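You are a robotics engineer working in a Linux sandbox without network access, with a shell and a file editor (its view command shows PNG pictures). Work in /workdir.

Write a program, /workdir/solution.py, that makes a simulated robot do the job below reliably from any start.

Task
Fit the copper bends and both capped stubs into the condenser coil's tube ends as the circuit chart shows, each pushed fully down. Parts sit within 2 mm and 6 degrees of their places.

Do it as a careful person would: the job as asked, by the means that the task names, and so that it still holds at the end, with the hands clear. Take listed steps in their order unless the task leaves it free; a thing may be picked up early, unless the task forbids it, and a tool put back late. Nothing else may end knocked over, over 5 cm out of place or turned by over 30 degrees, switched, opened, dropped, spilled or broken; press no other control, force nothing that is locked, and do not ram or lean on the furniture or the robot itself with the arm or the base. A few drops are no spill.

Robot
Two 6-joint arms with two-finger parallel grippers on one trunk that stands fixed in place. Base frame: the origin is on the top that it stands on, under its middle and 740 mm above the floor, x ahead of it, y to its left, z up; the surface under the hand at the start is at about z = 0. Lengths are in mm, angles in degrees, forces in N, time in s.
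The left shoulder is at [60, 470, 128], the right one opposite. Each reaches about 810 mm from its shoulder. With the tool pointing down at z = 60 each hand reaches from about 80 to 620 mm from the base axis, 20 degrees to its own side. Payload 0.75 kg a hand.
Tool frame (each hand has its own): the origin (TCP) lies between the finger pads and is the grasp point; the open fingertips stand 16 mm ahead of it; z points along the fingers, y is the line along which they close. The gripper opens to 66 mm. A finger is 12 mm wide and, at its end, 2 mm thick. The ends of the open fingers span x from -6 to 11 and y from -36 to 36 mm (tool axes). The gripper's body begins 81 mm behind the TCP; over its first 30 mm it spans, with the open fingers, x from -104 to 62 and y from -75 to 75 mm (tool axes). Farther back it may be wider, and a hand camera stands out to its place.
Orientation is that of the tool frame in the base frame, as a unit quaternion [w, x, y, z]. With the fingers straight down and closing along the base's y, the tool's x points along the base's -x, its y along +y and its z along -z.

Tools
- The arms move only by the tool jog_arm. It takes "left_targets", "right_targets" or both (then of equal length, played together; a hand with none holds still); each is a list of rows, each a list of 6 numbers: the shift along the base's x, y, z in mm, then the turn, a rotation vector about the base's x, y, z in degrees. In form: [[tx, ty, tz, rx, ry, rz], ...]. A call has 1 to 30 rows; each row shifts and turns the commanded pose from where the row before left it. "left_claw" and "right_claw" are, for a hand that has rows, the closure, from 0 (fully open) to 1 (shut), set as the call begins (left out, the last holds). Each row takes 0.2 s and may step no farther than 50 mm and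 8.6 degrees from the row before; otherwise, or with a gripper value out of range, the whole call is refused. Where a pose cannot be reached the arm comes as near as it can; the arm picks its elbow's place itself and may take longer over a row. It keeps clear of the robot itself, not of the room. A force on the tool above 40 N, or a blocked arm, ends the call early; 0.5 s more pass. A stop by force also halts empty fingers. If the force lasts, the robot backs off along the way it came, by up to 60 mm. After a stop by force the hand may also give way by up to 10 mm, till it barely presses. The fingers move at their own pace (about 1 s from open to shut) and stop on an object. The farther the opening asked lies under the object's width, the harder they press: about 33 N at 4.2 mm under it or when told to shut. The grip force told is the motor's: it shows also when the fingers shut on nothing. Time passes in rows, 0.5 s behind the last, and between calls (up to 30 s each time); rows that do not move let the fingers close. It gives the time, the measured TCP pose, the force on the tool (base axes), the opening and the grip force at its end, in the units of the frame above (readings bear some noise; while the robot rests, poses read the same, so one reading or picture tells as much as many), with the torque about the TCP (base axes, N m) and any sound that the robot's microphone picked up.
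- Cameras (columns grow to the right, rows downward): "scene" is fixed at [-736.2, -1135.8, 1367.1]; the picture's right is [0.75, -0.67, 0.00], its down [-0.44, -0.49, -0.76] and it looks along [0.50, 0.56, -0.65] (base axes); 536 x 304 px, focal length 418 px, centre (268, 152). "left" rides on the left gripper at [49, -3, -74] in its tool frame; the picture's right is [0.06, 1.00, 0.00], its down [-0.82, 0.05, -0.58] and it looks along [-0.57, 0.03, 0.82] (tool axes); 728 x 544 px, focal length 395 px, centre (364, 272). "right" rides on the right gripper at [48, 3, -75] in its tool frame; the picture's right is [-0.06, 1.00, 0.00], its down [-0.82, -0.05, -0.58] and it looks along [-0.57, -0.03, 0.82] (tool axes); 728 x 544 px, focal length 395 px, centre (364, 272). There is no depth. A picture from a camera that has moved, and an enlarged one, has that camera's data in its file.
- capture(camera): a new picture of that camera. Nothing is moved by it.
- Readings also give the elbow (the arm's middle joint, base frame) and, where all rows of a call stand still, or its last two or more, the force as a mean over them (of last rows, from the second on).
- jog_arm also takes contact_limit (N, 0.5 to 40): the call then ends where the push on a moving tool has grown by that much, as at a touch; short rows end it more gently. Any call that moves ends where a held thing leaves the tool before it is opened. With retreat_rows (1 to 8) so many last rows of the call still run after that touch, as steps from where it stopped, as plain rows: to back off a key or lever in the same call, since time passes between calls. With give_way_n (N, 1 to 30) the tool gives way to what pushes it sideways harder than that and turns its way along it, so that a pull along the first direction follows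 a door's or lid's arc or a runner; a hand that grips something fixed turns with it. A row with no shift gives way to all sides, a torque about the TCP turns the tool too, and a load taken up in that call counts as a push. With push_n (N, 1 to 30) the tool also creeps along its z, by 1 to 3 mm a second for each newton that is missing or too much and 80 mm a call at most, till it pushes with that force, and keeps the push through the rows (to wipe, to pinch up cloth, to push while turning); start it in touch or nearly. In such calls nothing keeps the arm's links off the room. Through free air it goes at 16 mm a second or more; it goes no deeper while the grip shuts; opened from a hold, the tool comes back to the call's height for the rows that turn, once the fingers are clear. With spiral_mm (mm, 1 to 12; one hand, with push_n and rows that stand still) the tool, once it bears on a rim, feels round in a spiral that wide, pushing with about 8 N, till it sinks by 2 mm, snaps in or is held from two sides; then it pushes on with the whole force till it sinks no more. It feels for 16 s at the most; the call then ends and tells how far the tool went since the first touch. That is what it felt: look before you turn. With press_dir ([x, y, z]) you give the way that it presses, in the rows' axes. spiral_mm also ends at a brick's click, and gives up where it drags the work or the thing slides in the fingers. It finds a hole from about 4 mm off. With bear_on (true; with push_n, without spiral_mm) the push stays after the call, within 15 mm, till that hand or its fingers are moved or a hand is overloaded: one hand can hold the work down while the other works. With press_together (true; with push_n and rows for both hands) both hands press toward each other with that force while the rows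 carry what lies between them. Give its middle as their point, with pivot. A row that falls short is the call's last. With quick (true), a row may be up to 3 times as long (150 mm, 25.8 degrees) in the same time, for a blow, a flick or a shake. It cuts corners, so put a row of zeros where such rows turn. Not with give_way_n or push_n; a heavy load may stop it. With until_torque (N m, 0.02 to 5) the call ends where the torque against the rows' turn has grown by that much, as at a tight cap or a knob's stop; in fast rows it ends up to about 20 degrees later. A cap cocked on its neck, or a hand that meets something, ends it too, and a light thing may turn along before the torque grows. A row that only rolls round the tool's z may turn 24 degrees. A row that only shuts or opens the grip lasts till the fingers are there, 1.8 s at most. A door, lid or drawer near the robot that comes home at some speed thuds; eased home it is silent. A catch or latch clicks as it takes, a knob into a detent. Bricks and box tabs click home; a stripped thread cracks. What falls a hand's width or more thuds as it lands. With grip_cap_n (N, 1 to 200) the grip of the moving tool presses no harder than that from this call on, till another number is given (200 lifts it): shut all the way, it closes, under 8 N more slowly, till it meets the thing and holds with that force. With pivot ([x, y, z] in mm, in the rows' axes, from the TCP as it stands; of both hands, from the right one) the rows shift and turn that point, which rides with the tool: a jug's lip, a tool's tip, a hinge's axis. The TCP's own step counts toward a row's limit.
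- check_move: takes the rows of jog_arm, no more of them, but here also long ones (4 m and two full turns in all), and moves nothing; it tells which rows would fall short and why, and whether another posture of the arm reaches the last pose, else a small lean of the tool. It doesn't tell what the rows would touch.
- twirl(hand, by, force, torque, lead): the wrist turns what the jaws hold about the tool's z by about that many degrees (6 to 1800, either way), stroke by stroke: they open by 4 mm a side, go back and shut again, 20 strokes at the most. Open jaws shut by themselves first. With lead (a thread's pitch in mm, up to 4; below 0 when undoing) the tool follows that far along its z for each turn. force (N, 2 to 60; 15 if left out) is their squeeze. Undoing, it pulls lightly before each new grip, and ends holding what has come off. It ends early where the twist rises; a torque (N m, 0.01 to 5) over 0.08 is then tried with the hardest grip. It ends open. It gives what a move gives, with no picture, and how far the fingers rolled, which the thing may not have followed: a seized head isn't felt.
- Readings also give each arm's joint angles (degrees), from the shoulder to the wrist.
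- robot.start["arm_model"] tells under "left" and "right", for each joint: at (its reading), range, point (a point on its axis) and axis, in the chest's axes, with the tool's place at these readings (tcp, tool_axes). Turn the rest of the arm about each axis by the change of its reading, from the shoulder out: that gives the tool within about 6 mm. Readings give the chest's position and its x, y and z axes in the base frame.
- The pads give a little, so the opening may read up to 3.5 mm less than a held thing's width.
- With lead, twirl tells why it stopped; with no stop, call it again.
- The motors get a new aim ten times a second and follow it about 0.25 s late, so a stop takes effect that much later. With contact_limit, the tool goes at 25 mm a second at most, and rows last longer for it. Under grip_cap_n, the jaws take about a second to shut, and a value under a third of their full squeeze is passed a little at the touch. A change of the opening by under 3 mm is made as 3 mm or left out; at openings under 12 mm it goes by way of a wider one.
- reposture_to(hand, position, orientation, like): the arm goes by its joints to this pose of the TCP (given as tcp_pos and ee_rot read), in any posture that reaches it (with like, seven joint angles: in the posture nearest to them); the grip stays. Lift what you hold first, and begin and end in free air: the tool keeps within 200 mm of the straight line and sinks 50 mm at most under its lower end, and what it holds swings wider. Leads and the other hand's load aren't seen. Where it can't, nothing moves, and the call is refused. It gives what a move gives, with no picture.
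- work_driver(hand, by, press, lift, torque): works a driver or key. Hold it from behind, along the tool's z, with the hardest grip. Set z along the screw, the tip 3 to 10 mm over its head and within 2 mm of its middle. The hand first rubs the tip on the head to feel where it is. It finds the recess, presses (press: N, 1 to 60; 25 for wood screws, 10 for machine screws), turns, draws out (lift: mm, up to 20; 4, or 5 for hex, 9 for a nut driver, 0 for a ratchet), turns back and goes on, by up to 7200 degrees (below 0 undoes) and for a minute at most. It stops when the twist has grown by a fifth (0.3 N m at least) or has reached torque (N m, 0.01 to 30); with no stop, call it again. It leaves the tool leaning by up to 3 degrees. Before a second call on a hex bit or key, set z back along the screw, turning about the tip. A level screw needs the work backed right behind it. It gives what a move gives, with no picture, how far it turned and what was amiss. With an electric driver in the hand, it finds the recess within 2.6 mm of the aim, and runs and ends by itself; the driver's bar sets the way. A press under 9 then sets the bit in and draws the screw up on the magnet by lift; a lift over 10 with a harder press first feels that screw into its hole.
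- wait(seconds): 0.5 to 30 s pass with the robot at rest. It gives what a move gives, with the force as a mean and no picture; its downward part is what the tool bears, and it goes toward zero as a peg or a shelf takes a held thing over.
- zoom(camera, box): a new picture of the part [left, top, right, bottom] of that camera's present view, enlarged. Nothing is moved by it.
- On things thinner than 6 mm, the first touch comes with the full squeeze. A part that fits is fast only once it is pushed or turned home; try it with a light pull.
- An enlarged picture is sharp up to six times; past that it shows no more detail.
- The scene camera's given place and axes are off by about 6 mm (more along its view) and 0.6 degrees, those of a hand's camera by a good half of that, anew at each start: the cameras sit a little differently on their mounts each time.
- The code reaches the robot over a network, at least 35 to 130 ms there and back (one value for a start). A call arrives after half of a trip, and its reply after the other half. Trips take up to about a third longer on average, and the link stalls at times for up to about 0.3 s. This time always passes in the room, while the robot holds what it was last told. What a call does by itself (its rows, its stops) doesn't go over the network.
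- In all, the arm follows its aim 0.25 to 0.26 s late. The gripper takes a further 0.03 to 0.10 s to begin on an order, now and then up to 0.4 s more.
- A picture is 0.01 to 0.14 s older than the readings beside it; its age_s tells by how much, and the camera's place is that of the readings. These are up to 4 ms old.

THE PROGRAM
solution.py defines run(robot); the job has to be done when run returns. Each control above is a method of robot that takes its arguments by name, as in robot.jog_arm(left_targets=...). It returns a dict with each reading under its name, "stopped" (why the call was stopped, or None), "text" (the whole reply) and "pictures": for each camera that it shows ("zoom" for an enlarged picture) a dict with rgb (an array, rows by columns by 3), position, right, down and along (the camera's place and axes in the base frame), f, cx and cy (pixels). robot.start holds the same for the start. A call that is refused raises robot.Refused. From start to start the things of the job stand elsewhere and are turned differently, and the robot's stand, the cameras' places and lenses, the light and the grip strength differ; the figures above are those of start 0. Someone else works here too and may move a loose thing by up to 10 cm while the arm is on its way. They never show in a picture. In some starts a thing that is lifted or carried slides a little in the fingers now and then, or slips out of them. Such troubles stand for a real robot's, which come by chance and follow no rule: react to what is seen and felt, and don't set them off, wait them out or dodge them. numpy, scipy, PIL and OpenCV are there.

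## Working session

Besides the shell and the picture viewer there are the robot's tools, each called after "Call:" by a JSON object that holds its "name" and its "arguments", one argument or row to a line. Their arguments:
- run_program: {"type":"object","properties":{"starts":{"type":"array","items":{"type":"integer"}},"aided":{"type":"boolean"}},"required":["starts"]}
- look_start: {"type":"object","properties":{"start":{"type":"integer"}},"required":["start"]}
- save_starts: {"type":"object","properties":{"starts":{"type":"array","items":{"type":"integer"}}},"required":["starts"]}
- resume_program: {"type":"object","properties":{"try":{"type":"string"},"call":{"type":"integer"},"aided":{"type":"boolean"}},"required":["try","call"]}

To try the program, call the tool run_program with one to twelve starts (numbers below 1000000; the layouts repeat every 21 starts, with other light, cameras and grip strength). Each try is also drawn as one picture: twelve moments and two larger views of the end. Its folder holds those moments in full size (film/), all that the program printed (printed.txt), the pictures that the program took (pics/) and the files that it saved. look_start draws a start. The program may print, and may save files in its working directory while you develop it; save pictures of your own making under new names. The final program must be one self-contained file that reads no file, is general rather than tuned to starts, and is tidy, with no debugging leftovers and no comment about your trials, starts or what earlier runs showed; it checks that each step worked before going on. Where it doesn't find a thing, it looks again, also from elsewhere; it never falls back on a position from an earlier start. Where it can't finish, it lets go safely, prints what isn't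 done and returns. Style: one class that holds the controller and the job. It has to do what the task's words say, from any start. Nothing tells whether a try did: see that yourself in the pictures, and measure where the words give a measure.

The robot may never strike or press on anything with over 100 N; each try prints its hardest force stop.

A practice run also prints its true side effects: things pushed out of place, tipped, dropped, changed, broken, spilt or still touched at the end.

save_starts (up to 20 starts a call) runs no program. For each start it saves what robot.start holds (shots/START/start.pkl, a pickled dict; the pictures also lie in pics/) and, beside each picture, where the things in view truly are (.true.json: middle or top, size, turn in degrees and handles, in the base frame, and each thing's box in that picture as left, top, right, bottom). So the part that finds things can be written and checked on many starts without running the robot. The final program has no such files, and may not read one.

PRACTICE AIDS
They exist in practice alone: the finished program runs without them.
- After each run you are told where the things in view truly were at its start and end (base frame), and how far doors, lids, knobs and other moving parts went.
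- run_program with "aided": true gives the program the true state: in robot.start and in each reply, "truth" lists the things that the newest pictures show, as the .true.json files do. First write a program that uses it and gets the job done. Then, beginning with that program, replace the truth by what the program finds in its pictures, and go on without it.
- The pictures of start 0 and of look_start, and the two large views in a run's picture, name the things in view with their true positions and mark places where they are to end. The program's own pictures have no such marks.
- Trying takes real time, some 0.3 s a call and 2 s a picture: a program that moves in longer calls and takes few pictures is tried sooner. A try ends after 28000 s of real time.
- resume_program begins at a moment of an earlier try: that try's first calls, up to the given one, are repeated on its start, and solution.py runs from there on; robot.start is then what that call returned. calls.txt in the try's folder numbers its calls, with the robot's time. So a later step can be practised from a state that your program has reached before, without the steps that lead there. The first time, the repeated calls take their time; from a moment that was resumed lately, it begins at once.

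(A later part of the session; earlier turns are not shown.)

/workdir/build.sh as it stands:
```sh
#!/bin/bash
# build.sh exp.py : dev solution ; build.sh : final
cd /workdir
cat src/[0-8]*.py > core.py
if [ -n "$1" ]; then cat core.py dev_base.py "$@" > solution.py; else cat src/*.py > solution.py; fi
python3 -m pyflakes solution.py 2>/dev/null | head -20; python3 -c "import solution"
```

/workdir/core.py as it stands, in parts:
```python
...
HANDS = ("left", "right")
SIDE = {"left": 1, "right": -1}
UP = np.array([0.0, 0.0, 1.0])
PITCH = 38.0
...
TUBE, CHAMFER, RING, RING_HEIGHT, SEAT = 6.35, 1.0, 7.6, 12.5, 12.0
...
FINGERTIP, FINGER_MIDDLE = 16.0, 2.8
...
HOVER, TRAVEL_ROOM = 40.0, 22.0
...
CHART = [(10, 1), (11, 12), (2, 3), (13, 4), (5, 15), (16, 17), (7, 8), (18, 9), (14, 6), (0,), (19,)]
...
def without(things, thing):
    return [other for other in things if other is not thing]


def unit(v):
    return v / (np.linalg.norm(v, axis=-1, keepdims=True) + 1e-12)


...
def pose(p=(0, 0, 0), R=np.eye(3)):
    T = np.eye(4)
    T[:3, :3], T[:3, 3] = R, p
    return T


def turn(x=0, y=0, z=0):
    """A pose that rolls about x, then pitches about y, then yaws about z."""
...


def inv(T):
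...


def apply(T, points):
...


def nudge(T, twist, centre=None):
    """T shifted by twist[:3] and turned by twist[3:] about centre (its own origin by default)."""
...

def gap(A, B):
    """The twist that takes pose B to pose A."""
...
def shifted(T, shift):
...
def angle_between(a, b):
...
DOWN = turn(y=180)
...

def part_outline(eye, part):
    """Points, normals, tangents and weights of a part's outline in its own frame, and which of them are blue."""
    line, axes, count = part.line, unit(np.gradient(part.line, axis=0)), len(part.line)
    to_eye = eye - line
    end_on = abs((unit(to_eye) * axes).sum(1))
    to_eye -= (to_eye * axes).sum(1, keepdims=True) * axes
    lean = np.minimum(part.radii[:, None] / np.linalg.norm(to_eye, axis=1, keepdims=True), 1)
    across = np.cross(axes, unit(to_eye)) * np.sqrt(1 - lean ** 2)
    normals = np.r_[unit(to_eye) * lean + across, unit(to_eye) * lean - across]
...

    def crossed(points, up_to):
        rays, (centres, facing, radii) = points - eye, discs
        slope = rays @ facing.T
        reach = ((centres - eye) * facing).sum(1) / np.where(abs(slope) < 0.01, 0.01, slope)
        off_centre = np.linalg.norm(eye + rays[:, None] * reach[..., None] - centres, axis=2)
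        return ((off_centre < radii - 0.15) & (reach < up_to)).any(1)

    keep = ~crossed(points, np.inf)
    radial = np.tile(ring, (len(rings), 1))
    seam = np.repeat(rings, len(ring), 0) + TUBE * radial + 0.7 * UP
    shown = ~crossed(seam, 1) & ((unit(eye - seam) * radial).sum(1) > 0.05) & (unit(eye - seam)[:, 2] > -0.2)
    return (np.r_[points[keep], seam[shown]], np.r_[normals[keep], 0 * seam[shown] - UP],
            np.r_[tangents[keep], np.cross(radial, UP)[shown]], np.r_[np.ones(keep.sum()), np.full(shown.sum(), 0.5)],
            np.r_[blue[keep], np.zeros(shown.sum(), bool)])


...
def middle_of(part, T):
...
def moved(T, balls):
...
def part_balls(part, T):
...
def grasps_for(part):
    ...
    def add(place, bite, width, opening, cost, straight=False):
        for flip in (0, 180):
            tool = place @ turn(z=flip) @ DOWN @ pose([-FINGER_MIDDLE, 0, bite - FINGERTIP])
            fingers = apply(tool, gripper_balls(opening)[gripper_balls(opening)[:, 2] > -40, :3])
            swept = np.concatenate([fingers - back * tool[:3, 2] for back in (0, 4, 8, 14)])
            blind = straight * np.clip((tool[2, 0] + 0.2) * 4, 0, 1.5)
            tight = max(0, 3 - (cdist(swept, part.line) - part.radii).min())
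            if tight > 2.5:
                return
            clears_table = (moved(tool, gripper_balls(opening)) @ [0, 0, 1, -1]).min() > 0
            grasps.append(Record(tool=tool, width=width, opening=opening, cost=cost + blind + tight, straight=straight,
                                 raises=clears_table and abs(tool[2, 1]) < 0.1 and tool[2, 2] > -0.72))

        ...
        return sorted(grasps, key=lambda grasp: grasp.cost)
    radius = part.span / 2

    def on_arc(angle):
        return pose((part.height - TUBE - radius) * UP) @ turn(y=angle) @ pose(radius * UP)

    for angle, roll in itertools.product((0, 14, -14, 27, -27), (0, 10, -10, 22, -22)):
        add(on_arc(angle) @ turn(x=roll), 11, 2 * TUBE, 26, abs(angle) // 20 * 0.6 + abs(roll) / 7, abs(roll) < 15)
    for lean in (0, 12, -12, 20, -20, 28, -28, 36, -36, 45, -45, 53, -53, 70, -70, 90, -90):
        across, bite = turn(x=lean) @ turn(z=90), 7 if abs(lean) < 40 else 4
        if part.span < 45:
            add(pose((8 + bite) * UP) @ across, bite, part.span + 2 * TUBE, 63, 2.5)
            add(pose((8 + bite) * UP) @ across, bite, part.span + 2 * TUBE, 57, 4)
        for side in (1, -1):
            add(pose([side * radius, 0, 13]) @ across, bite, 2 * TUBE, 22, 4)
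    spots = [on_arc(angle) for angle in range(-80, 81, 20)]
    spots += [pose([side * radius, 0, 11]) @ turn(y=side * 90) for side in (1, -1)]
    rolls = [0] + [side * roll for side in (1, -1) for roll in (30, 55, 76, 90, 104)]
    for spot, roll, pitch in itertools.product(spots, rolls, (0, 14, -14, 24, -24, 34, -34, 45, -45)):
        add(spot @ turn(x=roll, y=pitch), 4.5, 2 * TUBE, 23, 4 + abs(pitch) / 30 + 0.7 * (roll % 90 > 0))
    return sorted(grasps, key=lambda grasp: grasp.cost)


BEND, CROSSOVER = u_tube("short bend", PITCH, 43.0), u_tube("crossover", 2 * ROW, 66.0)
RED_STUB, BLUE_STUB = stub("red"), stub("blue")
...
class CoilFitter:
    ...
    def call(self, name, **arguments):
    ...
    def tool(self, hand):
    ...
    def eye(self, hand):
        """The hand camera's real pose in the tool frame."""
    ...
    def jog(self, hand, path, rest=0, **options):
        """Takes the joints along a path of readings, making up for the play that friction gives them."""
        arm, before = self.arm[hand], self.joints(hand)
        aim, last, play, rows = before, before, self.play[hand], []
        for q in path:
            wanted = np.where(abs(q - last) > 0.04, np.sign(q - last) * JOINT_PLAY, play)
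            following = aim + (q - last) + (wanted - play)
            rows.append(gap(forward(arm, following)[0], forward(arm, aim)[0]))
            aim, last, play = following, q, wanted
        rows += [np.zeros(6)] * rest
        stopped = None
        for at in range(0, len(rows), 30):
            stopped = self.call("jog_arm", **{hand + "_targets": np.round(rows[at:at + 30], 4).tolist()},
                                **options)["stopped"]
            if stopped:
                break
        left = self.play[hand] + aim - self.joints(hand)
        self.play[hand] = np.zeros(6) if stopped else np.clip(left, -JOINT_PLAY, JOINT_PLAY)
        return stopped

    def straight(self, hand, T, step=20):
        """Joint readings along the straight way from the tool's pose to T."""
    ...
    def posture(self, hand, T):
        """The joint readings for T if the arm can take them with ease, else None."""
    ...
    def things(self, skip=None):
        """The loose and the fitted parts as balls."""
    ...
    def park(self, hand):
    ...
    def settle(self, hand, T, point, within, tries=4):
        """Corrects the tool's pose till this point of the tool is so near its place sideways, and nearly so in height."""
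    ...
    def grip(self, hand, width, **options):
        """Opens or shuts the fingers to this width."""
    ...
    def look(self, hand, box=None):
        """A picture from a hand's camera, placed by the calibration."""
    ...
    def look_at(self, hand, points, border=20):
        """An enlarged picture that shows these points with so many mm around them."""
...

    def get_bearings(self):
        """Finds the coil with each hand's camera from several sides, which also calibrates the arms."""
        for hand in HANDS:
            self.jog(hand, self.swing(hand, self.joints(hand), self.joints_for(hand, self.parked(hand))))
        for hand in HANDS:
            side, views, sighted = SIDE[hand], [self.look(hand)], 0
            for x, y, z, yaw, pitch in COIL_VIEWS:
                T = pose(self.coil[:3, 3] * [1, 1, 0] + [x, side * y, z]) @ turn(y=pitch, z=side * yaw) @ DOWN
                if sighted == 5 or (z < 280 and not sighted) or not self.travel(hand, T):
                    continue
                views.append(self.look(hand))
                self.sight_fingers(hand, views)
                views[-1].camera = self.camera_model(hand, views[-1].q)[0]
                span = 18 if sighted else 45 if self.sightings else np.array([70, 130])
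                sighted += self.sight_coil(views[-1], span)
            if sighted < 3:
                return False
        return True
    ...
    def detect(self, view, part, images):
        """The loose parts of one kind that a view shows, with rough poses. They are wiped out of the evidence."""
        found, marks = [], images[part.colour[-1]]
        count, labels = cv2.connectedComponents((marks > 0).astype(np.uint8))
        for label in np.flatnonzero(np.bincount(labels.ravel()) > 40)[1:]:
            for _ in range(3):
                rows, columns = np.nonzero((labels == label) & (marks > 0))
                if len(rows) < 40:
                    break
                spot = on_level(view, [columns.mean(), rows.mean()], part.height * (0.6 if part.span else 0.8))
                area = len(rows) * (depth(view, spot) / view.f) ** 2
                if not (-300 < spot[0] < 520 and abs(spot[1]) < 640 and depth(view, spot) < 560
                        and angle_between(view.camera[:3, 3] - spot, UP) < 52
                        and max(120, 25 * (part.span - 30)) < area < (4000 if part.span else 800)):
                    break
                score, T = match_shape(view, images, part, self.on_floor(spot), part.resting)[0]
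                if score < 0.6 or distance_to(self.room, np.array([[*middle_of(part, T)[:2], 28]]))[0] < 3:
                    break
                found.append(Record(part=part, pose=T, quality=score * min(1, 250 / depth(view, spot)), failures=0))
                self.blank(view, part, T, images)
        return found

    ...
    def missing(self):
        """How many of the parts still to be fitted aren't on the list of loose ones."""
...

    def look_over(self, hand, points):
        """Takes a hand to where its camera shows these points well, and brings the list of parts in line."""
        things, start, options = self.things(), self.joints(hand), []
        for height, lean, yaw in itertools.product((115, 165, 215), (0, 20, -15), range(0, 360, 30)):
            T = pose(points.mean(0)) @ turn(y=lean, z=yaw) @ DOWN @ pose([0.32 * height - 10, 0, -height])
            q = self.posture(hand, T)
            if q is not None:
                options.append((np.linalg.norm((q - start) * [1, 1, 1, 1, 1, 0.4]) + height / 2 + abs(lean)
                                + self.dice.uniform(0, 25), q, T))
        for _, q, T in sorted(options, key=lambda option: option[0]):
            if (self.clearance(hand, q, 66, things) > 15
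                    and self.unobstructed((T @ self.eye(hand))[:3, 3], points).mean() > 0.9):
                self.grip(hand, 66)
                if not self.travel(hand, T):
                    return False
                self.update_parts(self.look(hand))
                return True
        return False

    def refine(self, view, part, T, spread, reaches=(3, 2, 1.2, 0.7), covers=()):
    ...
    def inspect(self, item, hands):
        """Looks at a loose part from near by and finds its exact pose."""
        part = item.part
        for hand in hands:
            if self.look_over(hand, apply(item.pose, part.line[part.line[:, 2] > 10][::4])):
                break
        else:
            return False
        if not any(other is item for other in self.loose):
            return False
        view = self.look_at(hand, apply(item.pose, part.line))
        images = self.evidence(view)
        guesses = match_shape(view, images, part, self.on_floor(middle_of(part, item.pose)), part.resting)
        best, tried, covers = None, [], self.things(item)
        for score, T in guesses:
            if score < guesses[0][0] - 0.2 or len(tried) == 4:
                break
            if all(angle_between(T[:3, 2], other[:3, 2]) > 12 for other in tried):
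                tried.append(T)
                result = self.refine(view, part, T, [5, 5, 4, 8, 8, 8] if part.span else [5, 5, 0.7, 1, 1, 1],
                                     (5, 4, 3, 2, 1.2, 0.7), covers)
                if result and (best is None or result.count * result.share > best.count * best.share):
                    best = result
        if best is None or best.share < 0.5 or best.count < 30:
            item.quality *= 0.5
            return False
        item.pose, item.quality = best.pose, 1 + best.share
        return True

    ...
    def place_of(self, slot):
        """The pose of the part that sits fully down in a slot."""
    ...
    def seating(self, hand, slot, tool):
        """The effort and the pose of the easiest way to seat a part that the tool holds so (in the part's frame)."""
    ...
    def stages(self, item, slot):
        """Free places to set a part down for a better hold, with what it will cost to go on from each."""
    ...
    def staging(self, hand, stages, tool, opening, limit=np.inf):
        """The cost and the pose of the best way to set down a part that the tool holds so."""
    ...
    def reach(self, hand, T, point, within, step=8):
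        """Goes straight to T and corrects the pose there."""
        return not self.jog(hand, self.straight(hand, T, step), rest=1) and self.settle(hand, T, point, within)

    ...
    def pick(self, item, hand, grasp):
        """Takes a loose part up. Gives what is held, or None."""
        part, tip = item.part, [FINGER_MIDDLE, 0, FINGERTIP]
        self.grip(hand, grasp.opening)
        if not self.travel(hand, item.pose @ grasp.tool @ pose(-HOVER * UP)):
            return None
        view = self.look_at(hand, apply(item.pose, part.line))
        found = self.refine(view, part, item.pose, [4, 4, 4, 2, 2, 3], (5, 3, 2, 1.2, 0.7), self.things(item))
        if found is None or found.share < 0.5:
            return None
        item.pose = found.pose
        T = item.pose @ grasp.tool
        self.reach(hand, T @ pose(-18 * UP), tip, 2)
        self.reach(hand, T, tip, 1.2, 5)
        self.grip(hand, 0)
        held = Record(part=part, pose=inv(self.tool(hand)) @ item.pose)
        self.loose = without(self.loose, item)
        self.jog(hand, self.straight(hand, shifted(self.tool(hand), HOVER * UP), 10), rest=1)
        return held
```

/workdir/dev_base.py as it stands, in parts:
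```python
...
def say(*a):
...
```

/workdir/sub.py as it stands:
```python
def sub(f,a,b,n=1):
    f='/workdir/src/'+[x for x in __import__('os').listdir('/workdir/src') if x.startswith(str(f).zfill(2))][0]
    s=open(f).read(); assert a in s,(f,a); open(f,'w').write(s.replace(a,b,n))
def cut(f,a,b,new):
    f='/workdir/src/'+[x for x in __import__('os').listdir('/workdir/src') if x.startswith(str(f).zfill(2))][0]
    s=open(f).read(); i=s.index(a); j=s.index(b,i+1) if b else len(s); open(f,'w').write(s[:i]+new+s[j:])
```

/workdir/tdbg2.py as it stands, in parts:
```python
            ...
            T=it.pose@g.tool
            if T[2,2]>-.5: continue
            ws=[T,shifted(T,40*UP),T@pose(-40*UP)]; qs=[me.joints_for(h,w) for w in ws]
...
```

```bash
cd /workdir && sed -i 's/if T\[2,2\]>-.5: continue/if T[2,2]>-.5 or abs(T[2,1])>.1 or T[0,2]<.15: continue/' tdbg2.py && python3 tdbg2.py 3,219,91 7,211,-82 18,217,117 2>&1 | cut -c1-200; python3 - <<'E'
from core import *
for g in BEND.grasps:
    if abs(g.tool[1,1])<.01 and g.tool[1,2]>.6 and g.width<20 and g.tool[1,1]**2<1: 
        p=apply(g.tool,[2.8,0,11.5]); 
        if p[0]>-1: print(p.round()[[0,2]],g.tool[:3,2].round(2),round(g.cost,1),end=' | ')
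E
```

```text
short[219, 91, 7]y23t91

short[211, -82, 7]y132t91

short[217, 117, 7]y113t91

[19. 13.] [ 0.    0.94 -0.34] 4.0 | [19. 13.] [-0.    0.94 -0.34] 4.0 | [19. 13.] [ 0.  1. -0.] 4.0 | [19. 13.] [-0.  1. -0.] 4.0 | [19. 11.] [-0.  1. -0.] 4.0 | [19. 11.] [-0.  1.  0.] 4.0 | [16. 27.] [-0.  1. -0.] 4.0 | [16. 27.] [-0.  1. -0.] 4.0 | [12. 32.] [-0.  1. -0.] 4.0 | [12. 32.] [-0.  1. -0.] 4.0 | [19. 21.] [-0.  1. -0.] 4.1 | [19. 21.] [-0.  1.  0.] 4.1 | [ 0. 37.] [ 0.  1. -0.] 4.1 | [ 0. 37.] [-0.  1. -0.] 4.1 | [ 6. 36.] [ 0.  1. -0.] 4.1 | [ 6. 36.] [-0.  1. -0.] 4.1 | [19. 11.] [-0.  1. -0.] 4.5 | [19. 11.] [-0.  1.  0.] 4.5 | [19. 11.] [-0.  1. -0.] 4.5 | [19. 11.] [-0.  1.  0.] 4.5 | [19. 21.] [-0.  1.  0.] 5.0 | [19. 21.] [-0.  1. -0.] 5.0 | [19. 11.] [-0.  1.  0.] 5.6 | [19. 11.] [-0.  1. -0.] 5.6 | [19. 11.] [-0.  1. -0.] 6.7 | [19. 11.] [-0.  1.  0.] 6.7 | 
```

```bash
cd /workdir && python3 - <<'E'
from sub import *
sub(30,"add(spot @ turn(x=roll, y=pitch), 4.5","add(spot @ turn(x=roll) @ turn(y=pitch), 4.5")
sub(30,"for lean in (0, 12, -12, 20, -20, 28, -28, 36, -36, 45, -45, 53, -53, 70, -70, 90, -90):","for lean in [0] + [side * lean for side in (1, -1) for lean in (12, 20, 28, 36, 45, 53, 70, 90, 110, 128)]:")
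sub(30,"and tool[2, 2] > -0.72))","and -0.72 < tool[2, 2] < -0.5))")
E
./build.sh e4.py; (timeout 500 python3 tplan.py 1 3 4 6 7 > tmp/a.txt &  timeout 500 python3 tplan.py 12 16 17 18 20 8 > tmp/b.txt; wait); cat tmp/a.txt tmp/b.txt
```

```text
1 0.0 22 s
   short[217, 246, 22]y120t0 l c3.7 g2.0 w13 l29 D 4s
   short[233, 177, 22]y95t0 l c13.7 g2.5 w51 l45 S 5s ->short[247, 330, 22]y0t0
   short[127, 345, 7]y-62t91 l c23.9 g2.5 w51 l37 S 3s ->short[203, 374, 7]y180t90
   short[203, 374, 7]y180t90 l c13.7 g6.0 w13 l34 S 4s ->short[247, 352, 22]y0t0
   short[215, -29, 22]y-58t0 r c9.0 g2.5 w51 l45 S 4s ->short[27, -110, 22]y30t0
3 0.0 25 s
   short[219, 91, 7]y23t91 l c27.9 g5.7 w13 l23 S 3s ->short[27, 110, 7]y-150t90
   short[27, 110, 7]y-150t90 l c9.1 g2.5 w51 l45 S 4s ->short[27, 110, 22]y30t0
   short[188, -129, 27]y63t15 r c2.6 g2.0 w13 l16 D 4s
   short[215, -215, 22]y-50t0 r c5.2 g2.0 w13 l29 D 3s
   short[63, -173, 7]y131t91 r c12.2 g2.5 w51 l38 S 3s ->short[27, -176, 22]y90t0
4 50.0 14 s
   short[226, -89, 22]y-112t0 r c11.1 g4.7 w13 l48 S 6s ->short[247, -280, 22]y-120t0
   short[197, 84, 7]y58t91 l c23.0 g2.5 w51 l19 S 3s ->short[27, 116, 7]y60t90
   short[27, 116, 7]y60t90 l c12.9 g6.0 w13 l34 S 4s ->short[5, 116, 22]y90t0
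6 50.0 28 s
   short[209, 57, 22]y-95t0 r c9.0 g2.5 w51 l36 S 10s ->short[27, 138, 22]y60t0
   short[174, 54, 7]y-90t91 r c25.5 g4.0 w13 l1 S 8s ->short[5, -126, 7]y90t90
   short[5, -126, 7]y90t90 r c9.1 g2.5 w51 l45 S 3s ->short[5, -126, 22]y90t0
7 -50.0 10 s
   short[211, -82, 7]y132t91 r c23.2 g2.5 w51 l37 S 3s ->short[27, -116, 7]y90t90
   short[27, -116, 7]y90t90 r c9.1 g2.5 w51 l45 S 3s ->short[5, -116, 22]y90t0
12 50.0 9 s
   short[269, 357, 7]y-67t91 l c24.5 g4.0 w13 l1 S 3s ->short[291, 380, 7]y180t90
   short[291, 380, 7]y180t90 l c9.3 g2.5 w51 l45 S 4s ->short[291, 380, 22]y0t0
16 -50.0 8 s
   short[183, -64, 7]y158t91 r c25.1 g4.0 w13 l1 S 3s ->short[27, -116, 7]y30t90
   short[27, -116, 7]y30t90 r c10.6 g2.5 w51 l45 S 4s ->short[27, -116, 22]y90t0
17 50.0 16 s
   short[211, 302, 7]y88t91 l c23.0 g2.5 w51 l1 S 3s ->short[247, 380, 7]y150t90
   short[247, 380, 7]y150t90 l c13.0 g2.5 w51 l37 S 4s ->short[269, 380, 22]y0t0
   short[212, 122, 22]y-99t0 l c8.9 g2.5 w51 l36 S 3s ->short[27, 116, 22]y-120t0
18 50.0 14 s
   short[217, 117, 7]y113t91 l c24.7 g4.0 w13 l37 S 3s ->short[27, 116, 7]y60t90
   short[27, 116, 7]y60t90 l c12.9 g6.0 w13 l34 S 4s ->short[5, 116, 22]y60t0
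   short[228, -33, 22]y-96t0 r c8.9 g2.5 w51 l45 S 3s ->short[27, -126, 22]y30t0
20 0.0 20 s
   short[161, 320, 12]y-122t94 l c24.5 g4.0 w13 l24 S 2s ->short[225, 352, 7]y150t90
   short[225, 352, 7]y150t90 l c9.7 g2.5 w51 l45 S 3s ->short[225, 352, 22]y0t0
   short[225, -115, 22]y88t0 r c11.6 g5.2 w13 l53 S 7s ->short[27, -110, 22]y90t0
   short[207, -57, 7]y-88t91 r c9.4 g2.5 w51 l38 S 3s ->short[27, -110, 22]y120t0
8 0.0 27 s
   short[163, 191, 32]y-143t0 l c0.7 g0.0 w13 l14 D 9s
   short[65, 136, 7]y-99t91 l c9.1 g2.5 w51 l46 S 8s ->short[27, 132, 22]y30t0
   short[157, -2, 11]y18t86 l c24.6 g2.5 w51 l24 S 4s ->short[27, 110, 7]y60t90
   short[27, 110, 7]y60t90 r c12.8 g6.0 w13 l34 S 5s ->short[-17, 110, 22]y120t0
```

```bash
cd /workdir && cat > src/70_handle.py <<'E'

    # ------------------------------------------------------------ handling

    def reach(self, hand, T, point, within, step=8):
        """Goes straight to T and corrects the pose there."""
        return not self.jog(hand, self.straight(hand, T, step), rest=1) and self.settle(hand, T, point, within)

    def shift(self, hand, way):
        return self.jog(hand, self.straight(hand, shifted(self.tool(hand), way), 10), rest=1)

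    def press(self, hand, force, rows=10, **options):
        """Lowers the tool till it pushes down with this force."""
        self.call("jog_arm", **{hand + "_targets": [[0.0] * 6] * rows}, push_n=force, press_dir=[0, 0, -1], **options)
        self.play[hand] = np.zeros(6)

    def let_go(self, hand, opening):
        """Opens the fingers and draws them back."""
        self.grip(hand, opening)
        self.shift(hand, -HOVER * self.tool(hand)[:3, 2])

    def holding(self, hand, held):
        return -5.5 < self.state[hand + "_width"] - held.grasp.width < 3

    def see_hold(self, hand, held):
        """Finds how the part sits in the fingers. Tells whether it was seen there."""
        part, tool = held.part, self.tool(hand)
        view = self.look_at(hand, apply(tool @ held.pose, part.line), 14)
        R, pinch = np.kron(np.eye(2), tool[:3, :3]), apply(tool, [FINGER_MIDDLE, 0, 8])
        prior, best = R @ np.diag(1 / np.array([2.5, 0.8, 2.5, 4, 4, 3]) ** 2) @ R.T, None
        for drop, swing in ((0, 0), (0, 9), (0, -9), (6, 0), (0, 20), (0, -20), (6, 14), (6, -14), (0, 35), (0, -35)):
            guess = nudge(tool @ held.pose, np.r_[-drop * UP, swing * tool[:3, 1]], pinch)
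            result = fit([view], lambda eye: part_outline(eye, part), guess, prior, pinch, (3, 2, 1.2, 0.7))
            if result is not None and (best is None or result.count * result.share > best.count * best.share + 4):
                best = result
            if best is not None and best.share > 0.85 and swing:
                break
        if best is None or best.share < 0.45:
            return False
        held.pose = inv(view.camera @ inv(view.eye)) @ best.pose
        return True

    def pick(self, item, hand, grasp):
        """Takes a loose part up. Gives what is held, or None."""
        part, tip = item.part, [FINGER_MIDDLE, 0, FINGERTIP]
        self.grip(hand, grasp.opening)
        if not self.travel(hand, item.pose @ grasp.tool @ pose(-HOVER * UP)):
            return None
        view = self.look_at(hand, apply(item.pose, part.line))
        found = self.refine(view, part, item.pose, [4, 4, 3, 1.5, 1.5, 3], (5, 3, 2, 1.2, 0.7), self.things(item))
        if found is None or found.share < 0.5:
            return None
        item.pose = found.pose
        T = item.pose @ grasp.tool
        self.reach(hand, T @ pose(-18 * UP), tip, 2)
        self.reach(hand, T, tip, 1.2, 5)
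        self.grip(hand, 0)
        held = Record(part=part, pose=inv(self.tool(hand)) @ item.pose, grasp=grasp)
        if self.holding(hand, held):
            self.shift(hand, HOVER * UP)
        if not self.holding(hand, held):
            self.let_go(hand, grasp.opening)
            return None
        self.loose = without(self.loose, item)
        return held

    def carry(self, hand, held, goal):
        """Brings the held part above the goal and finds how it sits in the fingers there."""
        return (self.travel(hand, shifted(goal, HOVER * UP) @ inv(held.pose), held) and self.holding(hand, held)
                and self.see_hold(hand, held))

    def put_down(self, hand, held, item, slot):
        """Sets the held part on the table, so that it can be taken anew."""
        self.see_hold(hand, held)
        goal = self.staging(hand, self.stages(item, slot), inv(held.pose), held.grasp.opening)[1]
        if goal is None or not self.holding(hand, held):
            return
        self.carry(hand, held, goal)
        if self.holding(hand, held):
            self.reach(hand, shifted(goal, 7 * UP) @ inv(held.pose), held.pose[:3, 3], 2)
            self.press(hand, 3, 7)
            self.shift(hand, 2 * UP)
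            item.pose, item.quality = goal, 0.3
            self.loose.append(item)
            self.let_go(hand, held.grasp.opening)

    def insert(self, hand, held, slot):
        """Pushes the held part into its slot and lets go. Tells whether it went in."""
        effort, goal = self.seating(hand, slot, inv(held.pose))
        if effort == np.inf or not self.carry(hand, held, goal):
            return False
        covers = np.r_[self.things(), part_balls(held.part, self.tool(hand) @ held.pose)]
        self.sight_coil(self.look(hand), covers=covers)
        for attempt in range(3):
            goal = min((self.place_of(slot) @ turn(z=yaw) for yaw in slot.part.yaws),
                       key=lambda option: np.linalg.norm(gap(option, goal)))
            T, tips = goal @ inv(held.pose), held.pose[:3, 3]
            self.reach(hand, shifted(T, (SEAT + 6) * UP), tips, 0.8)
            if not self.holding(hand, held):
                return False
            self.press(hand, 10, **({"spiral_mm": 4} if attempt else {}))
            if apply(self.tool(hand), tips)[2] < goal[2, 3] + 2.5:
                self.shift(hand, 4 * UP)
                self.let_go(hand, 22 if held.part.span else 26)
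                return True
            self.shift(hand, HOVER * UP)
            if not (self.holding(hand, held) and self.see_hold(hand, held)):
                return False
        return False

    def standing_proud(self, hand, slot):
        """How far the part in a slot stands above its place as the hand sees it now; None if it isn't seen there."""
        part, place = slot.part, self.place_of(slot)
        view = self.look_at(hand, apply(place, part.line))
        result = fit([view], lambda eye: part_outline(eye, part, SEAT + 1), place, [2, 2, 4, 3, 3, 2],
                     middle_of(part, place), (3, 2, 1.2, 0.7), self.things(slot))
        return None if result is None or result.share < 0.5 else result.moved[2]
E
cat > src/80_job.py <<'E'

    # ------------------------------------------------------------ the job

    def fill(self, slot):
        """Fits a part into a slot, by way of the table where it has to be taken anew."""
        for _ in range(12):
            if not any(item.part is slot.part for item in self.loose):
                self.survey()
            items = [item for item in self.loose if item.part is slot.part]
            if not items:
                continue
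            item = min(items, key=lambda item: 150 * item.failures - item.pose[1, 3] - 1000 * item.staged)
            item.staged = False
            hands = sorted(HANDS, key=lambda hand: -SIDE[hand] * item.pose[1, 3] - 120 * (hand == self.out))
            way = self.inspect(item, hands) and self.plan(item, slot)[1]
            held = way and self.pick(item, way.hand, way.grasp)
            if not held:
                item.failures += 1
            elif way.direct and self.insert(way.hand, held, slot):
                slot.filled = True
                self.standing_proud(way.hand, slot)
                return
            elif self.holding(way.hand, held):
                self.put_down(way.hand, held, item, slot)
                item.staged = True

    def do_job(self):
        if not self.get_bearings():
            return
        self.slots = [Record(part=BEND if k < 8 else (CROSSOVER, BLUE_STUB, RED_STUB)[k - 8], ends=ends, filled=False)
                      for k, ends in enumerate(CHART)]
        self.survey()
        for slot in self.slots:
            self.fill(slot)
        self.park(self.out)
E
python3 - <<'E'
from sub import *
sub(25,"def part_outline(eye, part):","def part_outline(eye, part, sunk=0):")
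sub(25,"    keep = ~crossed(points, np.inf)\n","    keep = ~crossed(points, np.inf) & (points[:, 2] > sunk)\n")
sub(50,"failures=0))","failures=0,\n                                    staged=False))")
sub(50,'''            T = pose(points.mean(0)) @ turn(y=lean, z=yaw) @ DOWN @ pose([0.32 * height - 10, 0, -height])
            q = self.posture(hand, T)
            if q is not None:
                options.append((np.linalg.norm((q - start) * [1, 1, 1, 1, 1, 0.4]) + height / 2 + abs(lean)
                                + self.dice.uniform(0, 25), q, T))''','''            T = pose(points.mean(0)) @ turn(y=lean, z=yaw) @ DOWN @ pose([0.32 * height - 10, 0, -height])
            q = self.posture(hand, T)
            if q is not None:
                edge_on = max(0, 0.35 - abs(face @ unit((T @ self.eye(hand))[:3, 3] - points.mean(0))))
                options.append((np.linalg.norm((q - start) * [1, 1, 1, 1, 1, 0.4]) + height / 2 + abs(lean)
                                + 300 * edge_on + self.dice.uniform(0, 25), q, T))''')
sub(50,"(0, 20, -15), range(0, 360, 30)","(0, 15, 30, -15), range(0, 360, 30)")
sub(50,'''    def look_over(self, hand, points):
        """Takes a hand to where its camera shows these points well, and brings the list of parts in line."""''','''    def look_over(self, hand, points, face=UP):
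        """Takes a hand to where its camera shows these points and this face well, and brings the list in line."""''')
sub(50,"apply(item.pose, part.line[part.line[:, 2] > 10][::4])):","apply(item.pose, part.line[part.line[:, 2] > 10][::4]), item.pose[:3, 1]):")
sub(30,"and -0.72 < tool[2, 2] < -0.5))","and -0.72 < tool[2, 2] < -0.5\n                                 and cost == (2.5 if part.span == PITCH else 4)))")
E
cat > e5.py <<'E'
def show(part,T): return f"{part.name[:5]}{middle_of(part,T).round(1).tolist()}y{np.degrees(np.arctan2(T[1,0],T[0,0])):.0f}t{angle_between(T[:3,2],UP):.0f}"
def r1(a): return np.round(a,1).tolist()
_fit=fit
def fit(views,outline,T,*a,**k):
    r=_fit(views,outline,T,*a,**k); views[0].fits=getattr(views[0],'fits',[])+[r and (int(r.count),round(float(r.share),2))]; return r
class Exp(Dev):
    def truth(self,near):
        return ' '.join(f"TRUE{t['centre']}y{t['yaw']:.0f}t{t['tilt']}" for t in self.state.get('truth') or [] if np.linalg.norm(np.array(t['centre'])-near)<30)
    def note(self,*a): say(self.n,f"{self.state['time_s']:.0f}s",*a)
    def mark(self,part,T): self.views[-1].parts=[(part.name,T)]
    def get_bearings(self):
        r=super().get_bearings(); self.note('bearings',r,len(self.sightings),r1(self.coil[:3,3]),r1(self.flaws['left'][:12]),r1(self.flaws['right'][:12])); return r
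    def survey(self,*a):
        super().survey(*a); self.note('survey missing',self.missing(),' '.join(show(i.part,i.pose) for i in self.loose))
    def inspect(self,item,hands):
        r=super().inspect(item,hands); self.mark(item.part,item.pose); self.note('inspect',r,show(item.part,item.pose),getattr(self.views[-1],'fits',None),self.truth(middle_of(item.part,item.pose))); return r
    def plan(self,item,slot):
        t=time.time(); c,p=super().plan(item,slot); self.note('plan',slot.ends,round(c,1),p and f"{p.hand} g{p.grasp.cost:.1f} w{p.grasp.width:.0f} direct={p.direct}",f'{time.time()-t:.0f}s'); return c,p
    def pick(self,item,hand,grasp):
        r=super().pick(item,hand,grasp); self.mark(item.part,item.pose); self.note('pick',bool(r),self.views[-1].n,show(item.part,item.pose),getattr(self.views[-1],'fits',None),'w',self.state[hand+'_width'],r and r1(gap(r.pose,inv(grasp.tool)))); return r
    def see_hold(self,hand,held):
        r=super().see_hold(hand,held); T=self.tool(hand)@held.pose; self.mark(held.part,T); self.note(' hold',r,r1(gap(held.pose,inv(held.grasp.tool))),self.views[-1].fits,show(held.part,T),self.truth(middle_of(held.part,T))); self.held=held; return r
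    def travel(self,hand,T,held=None):
        r=super().travel(hand,T,held)
        if not r: self.note(' TRAVEL FAILED',hand,r1(T[:3,3]),r1(gap(self.tool(hand),T)))
        return r
    def sight_coil(self,view,*a,**k):
        r=super().sight_coil(view,*a,**k)
        if not r or view.chi>15: self.note(' coil',r,getattr(view,'chi',None),getattr(view,'fits',None))
        return r
    def press(self,hand,force,*a,**k):
        P=self.held.pose[:3,3]; b=apply(self.tool(hand),P); super().press(hand,force,*a,**k); e=apply(self.tool(hand),P)
        self.note(' press',force,k,'from',r1(b),'to',r1(e),'F',self.state[hand+'_force'],'w',self.state[hand+'_width'])
    def put_down(self,hand,held,item,slot):
        super().put_down(hand,held,item,slot); self.note('put_down',show(item.part,item.pose))
    def insert(self,hand,held,slot):
        r=super().insert(hand,held,slot); self.note('insert',r,slot.ends); return r
    def standing_proud(self,hand,slot):
        r=super().standing_proud(hand,slot); self.mark(slot.part,self.place_of(slot)); self.note('PROUD',r,self.views[-1].fits,self.truth(middle_of(slot.part,self.place_of(slot)))); return r
    def main(self): self.do_job(); self.note('END',[s.ends for s in self.slots if not s.filled])
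E
./build.sh e5.py
```

```text
(no output)
```

Call:
{"name": "run_program", "arguments": {
  "starts": [7,1],
  "aided": true
}}

```text
start 7: the program ran to its end; ended at 775 s after 457 calls; force stops 0; side effects: none; picture: runs/010_start7/film.png
truly, at the start (base frame, mm): short copper bend middle [81.0, 275.0, 22.0], turned -163.0 degrees; short copper bend middle [215.0, -31.0, 22.0], turned -161.0 degrees; short copper bend middle [29.0, -96.0, 22.0], turned -96.0 degrees; short copper bend middle [21.0, 168.0, 22.0], turned 46.0 degrees; short copper bend middle [146.0, 118.0, 32.0], turned 72.0 degrees; short copper bend middle [211.0, -82.0, 6.0], turned 132.0 degrees; short copper bend middle [210.0, 64.0, 22.0], turned -153.0 degrees; short copper bend middle [90.0, -4.0, 22.0], turned -78.0 degrees; tall copper crossover middle [164.0, -308.0, 43.0], turned -90.0 degrees; blue outlet stub middle [116.0, 210.0, 42.0], turned -90.0 degrees; red inlet stub middle [116.0, -310.0, 42.0], turned -90.0 degrees; circuit chart middle [469.0, -506.0, 133.0], turned -108.0 degrees
truly, at the end (base frame, mm): short copper bend middle [280.0, 103.0, 147.0], turned 30.0 degrees; short copper bend middle [296.0, -136.0, 147.0], turned -90.0 degrees; short copper bend middle [264.0, -155.0, 147.0], turned -90.0 degrees; short copper bend middle [296.0, 55.0, 147.0], turned 90.0 degrees; short copper bend middle [263.0, 36.0, 147.0], turned 90.0 degrees; short copper bend middle [280.0, -202.0, 147.0], turned 30.0 degrees; short copper bend middle [280.0, -12.0, 147.0], turned -150.0 degrees; short copper bend middle [280.0, -69.0, 147.0], turned 150.0 degrees; tall copper crossover middle [280.0, -69.0, 158.0], turned -120.0 degrees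; blue outlet stub middle [263.0, 131.0, 157.0], turned 150.0 degrees; red inlet stub middle [297.0, -231.0, 157.0], turned 0.0 degrees; leaflet middle [485.0, 443.0, 133.0], turned -74.0 degrees; circuit chart middle [469.0, -506.0, 133.0], turned -108.0 degrees

start 1: the program ran to its end; ended at 104 s after 51 calls; force stops 0; side effects: none; picture: runs/010_start1/film.png
truly, at the start (base frame, mm): short copper bend middle [217.0, 246.0, 22.0], turned 120.0 degrees; short copper bend middle [233.0, 177.0, 22.0], turned 95.0 degrees; short copper bend middle [127.0, 345.0, 6.0], turned -62.0 degrees; short copper bend middle [50.0, 240.0, 22.0], turned -131.0 degrees; short copper bend middle [-1.0, -304.0, 22.0], turned -33.0 degrees; short copper bend middle [215.0, -29.0, 22.0], turned -58.0 degrees; short copper bend middle [139.0, 76.0, 32.0], turned -105.0 degrees; short copper bend middle [213.0, -96.0, 22.0], turned -37.0 degrees; tall copper crossover middle [164.0, -258.0, 43.0], turned -90.0 degrees; blue outlet stub middle [116.0, 260.0, 42.0], turned -90.0 degrees; red inlet stub middle [116.0, -260.0, 42.0], turned -90.0 degrees; circuit chart middle [481.0, -458.0, 133.0], turned -107.0 degrees
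truly, at the end (base frame, mm): short copper bend middle [217.0, 246.0, 22.0], turned 120.0 degrees; short copper bend middle [233.0, 177.0, 22.0], turned 95.0 degrees; short copper bend middle [127.0, 345.0, 6.0], turned -62.0 degrees; short copper bend middle [50.0, 240.0, 22.0], turned -131.0 degrees; short copper bend middle [-1.0, -304.0, 22.0], turned -33.0 degrees; short copper bend middle [215.0, -29.0, 22.0], turned -58.0 degrees; short copper bend middle [139.0, 76.0, 32.0], turned -105.0 degrees; short copper bend middle [213.0, -96.0, 22.0], turned -37.0 degrees; tall copper crossover middle [164.0, -258.0, 43.0], turned -90.0 degrees; blue outlet stub middle [116.0, 260.0, 42.0], turned -90.0 degrees; circuit chart middle [481.0, -458.0, 133.0], turned -107.0 degrees; leaflet middle [478.0, 455.0, 133.0], turned -74.0 degrees
pped = self.call("jog_arm", **{hand + "_targets": np.round(rows[at:at + 30], 4).tolist()},
              ~~~~~~~~~^^^^^^^^^^^^^^^^^^^^^^^^^^^^^^^^^^^^^^^^^^^^^^^^^^^^^^^^^^^^^^^^^^^^^^^^^^
                        **options)["stopped"]
                        ^^^^^^^^^^
  File "solution.py", line 1346, in call
    r = super().call(name, **kw); self.n += 1
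  File "solution.py", line 606, in call
    reply = getattr(self.robot, name)(**arguments)
           ~~~~~~~~~~~~^^
Refused: row 1 steps farther than a row can; nothing moved
```

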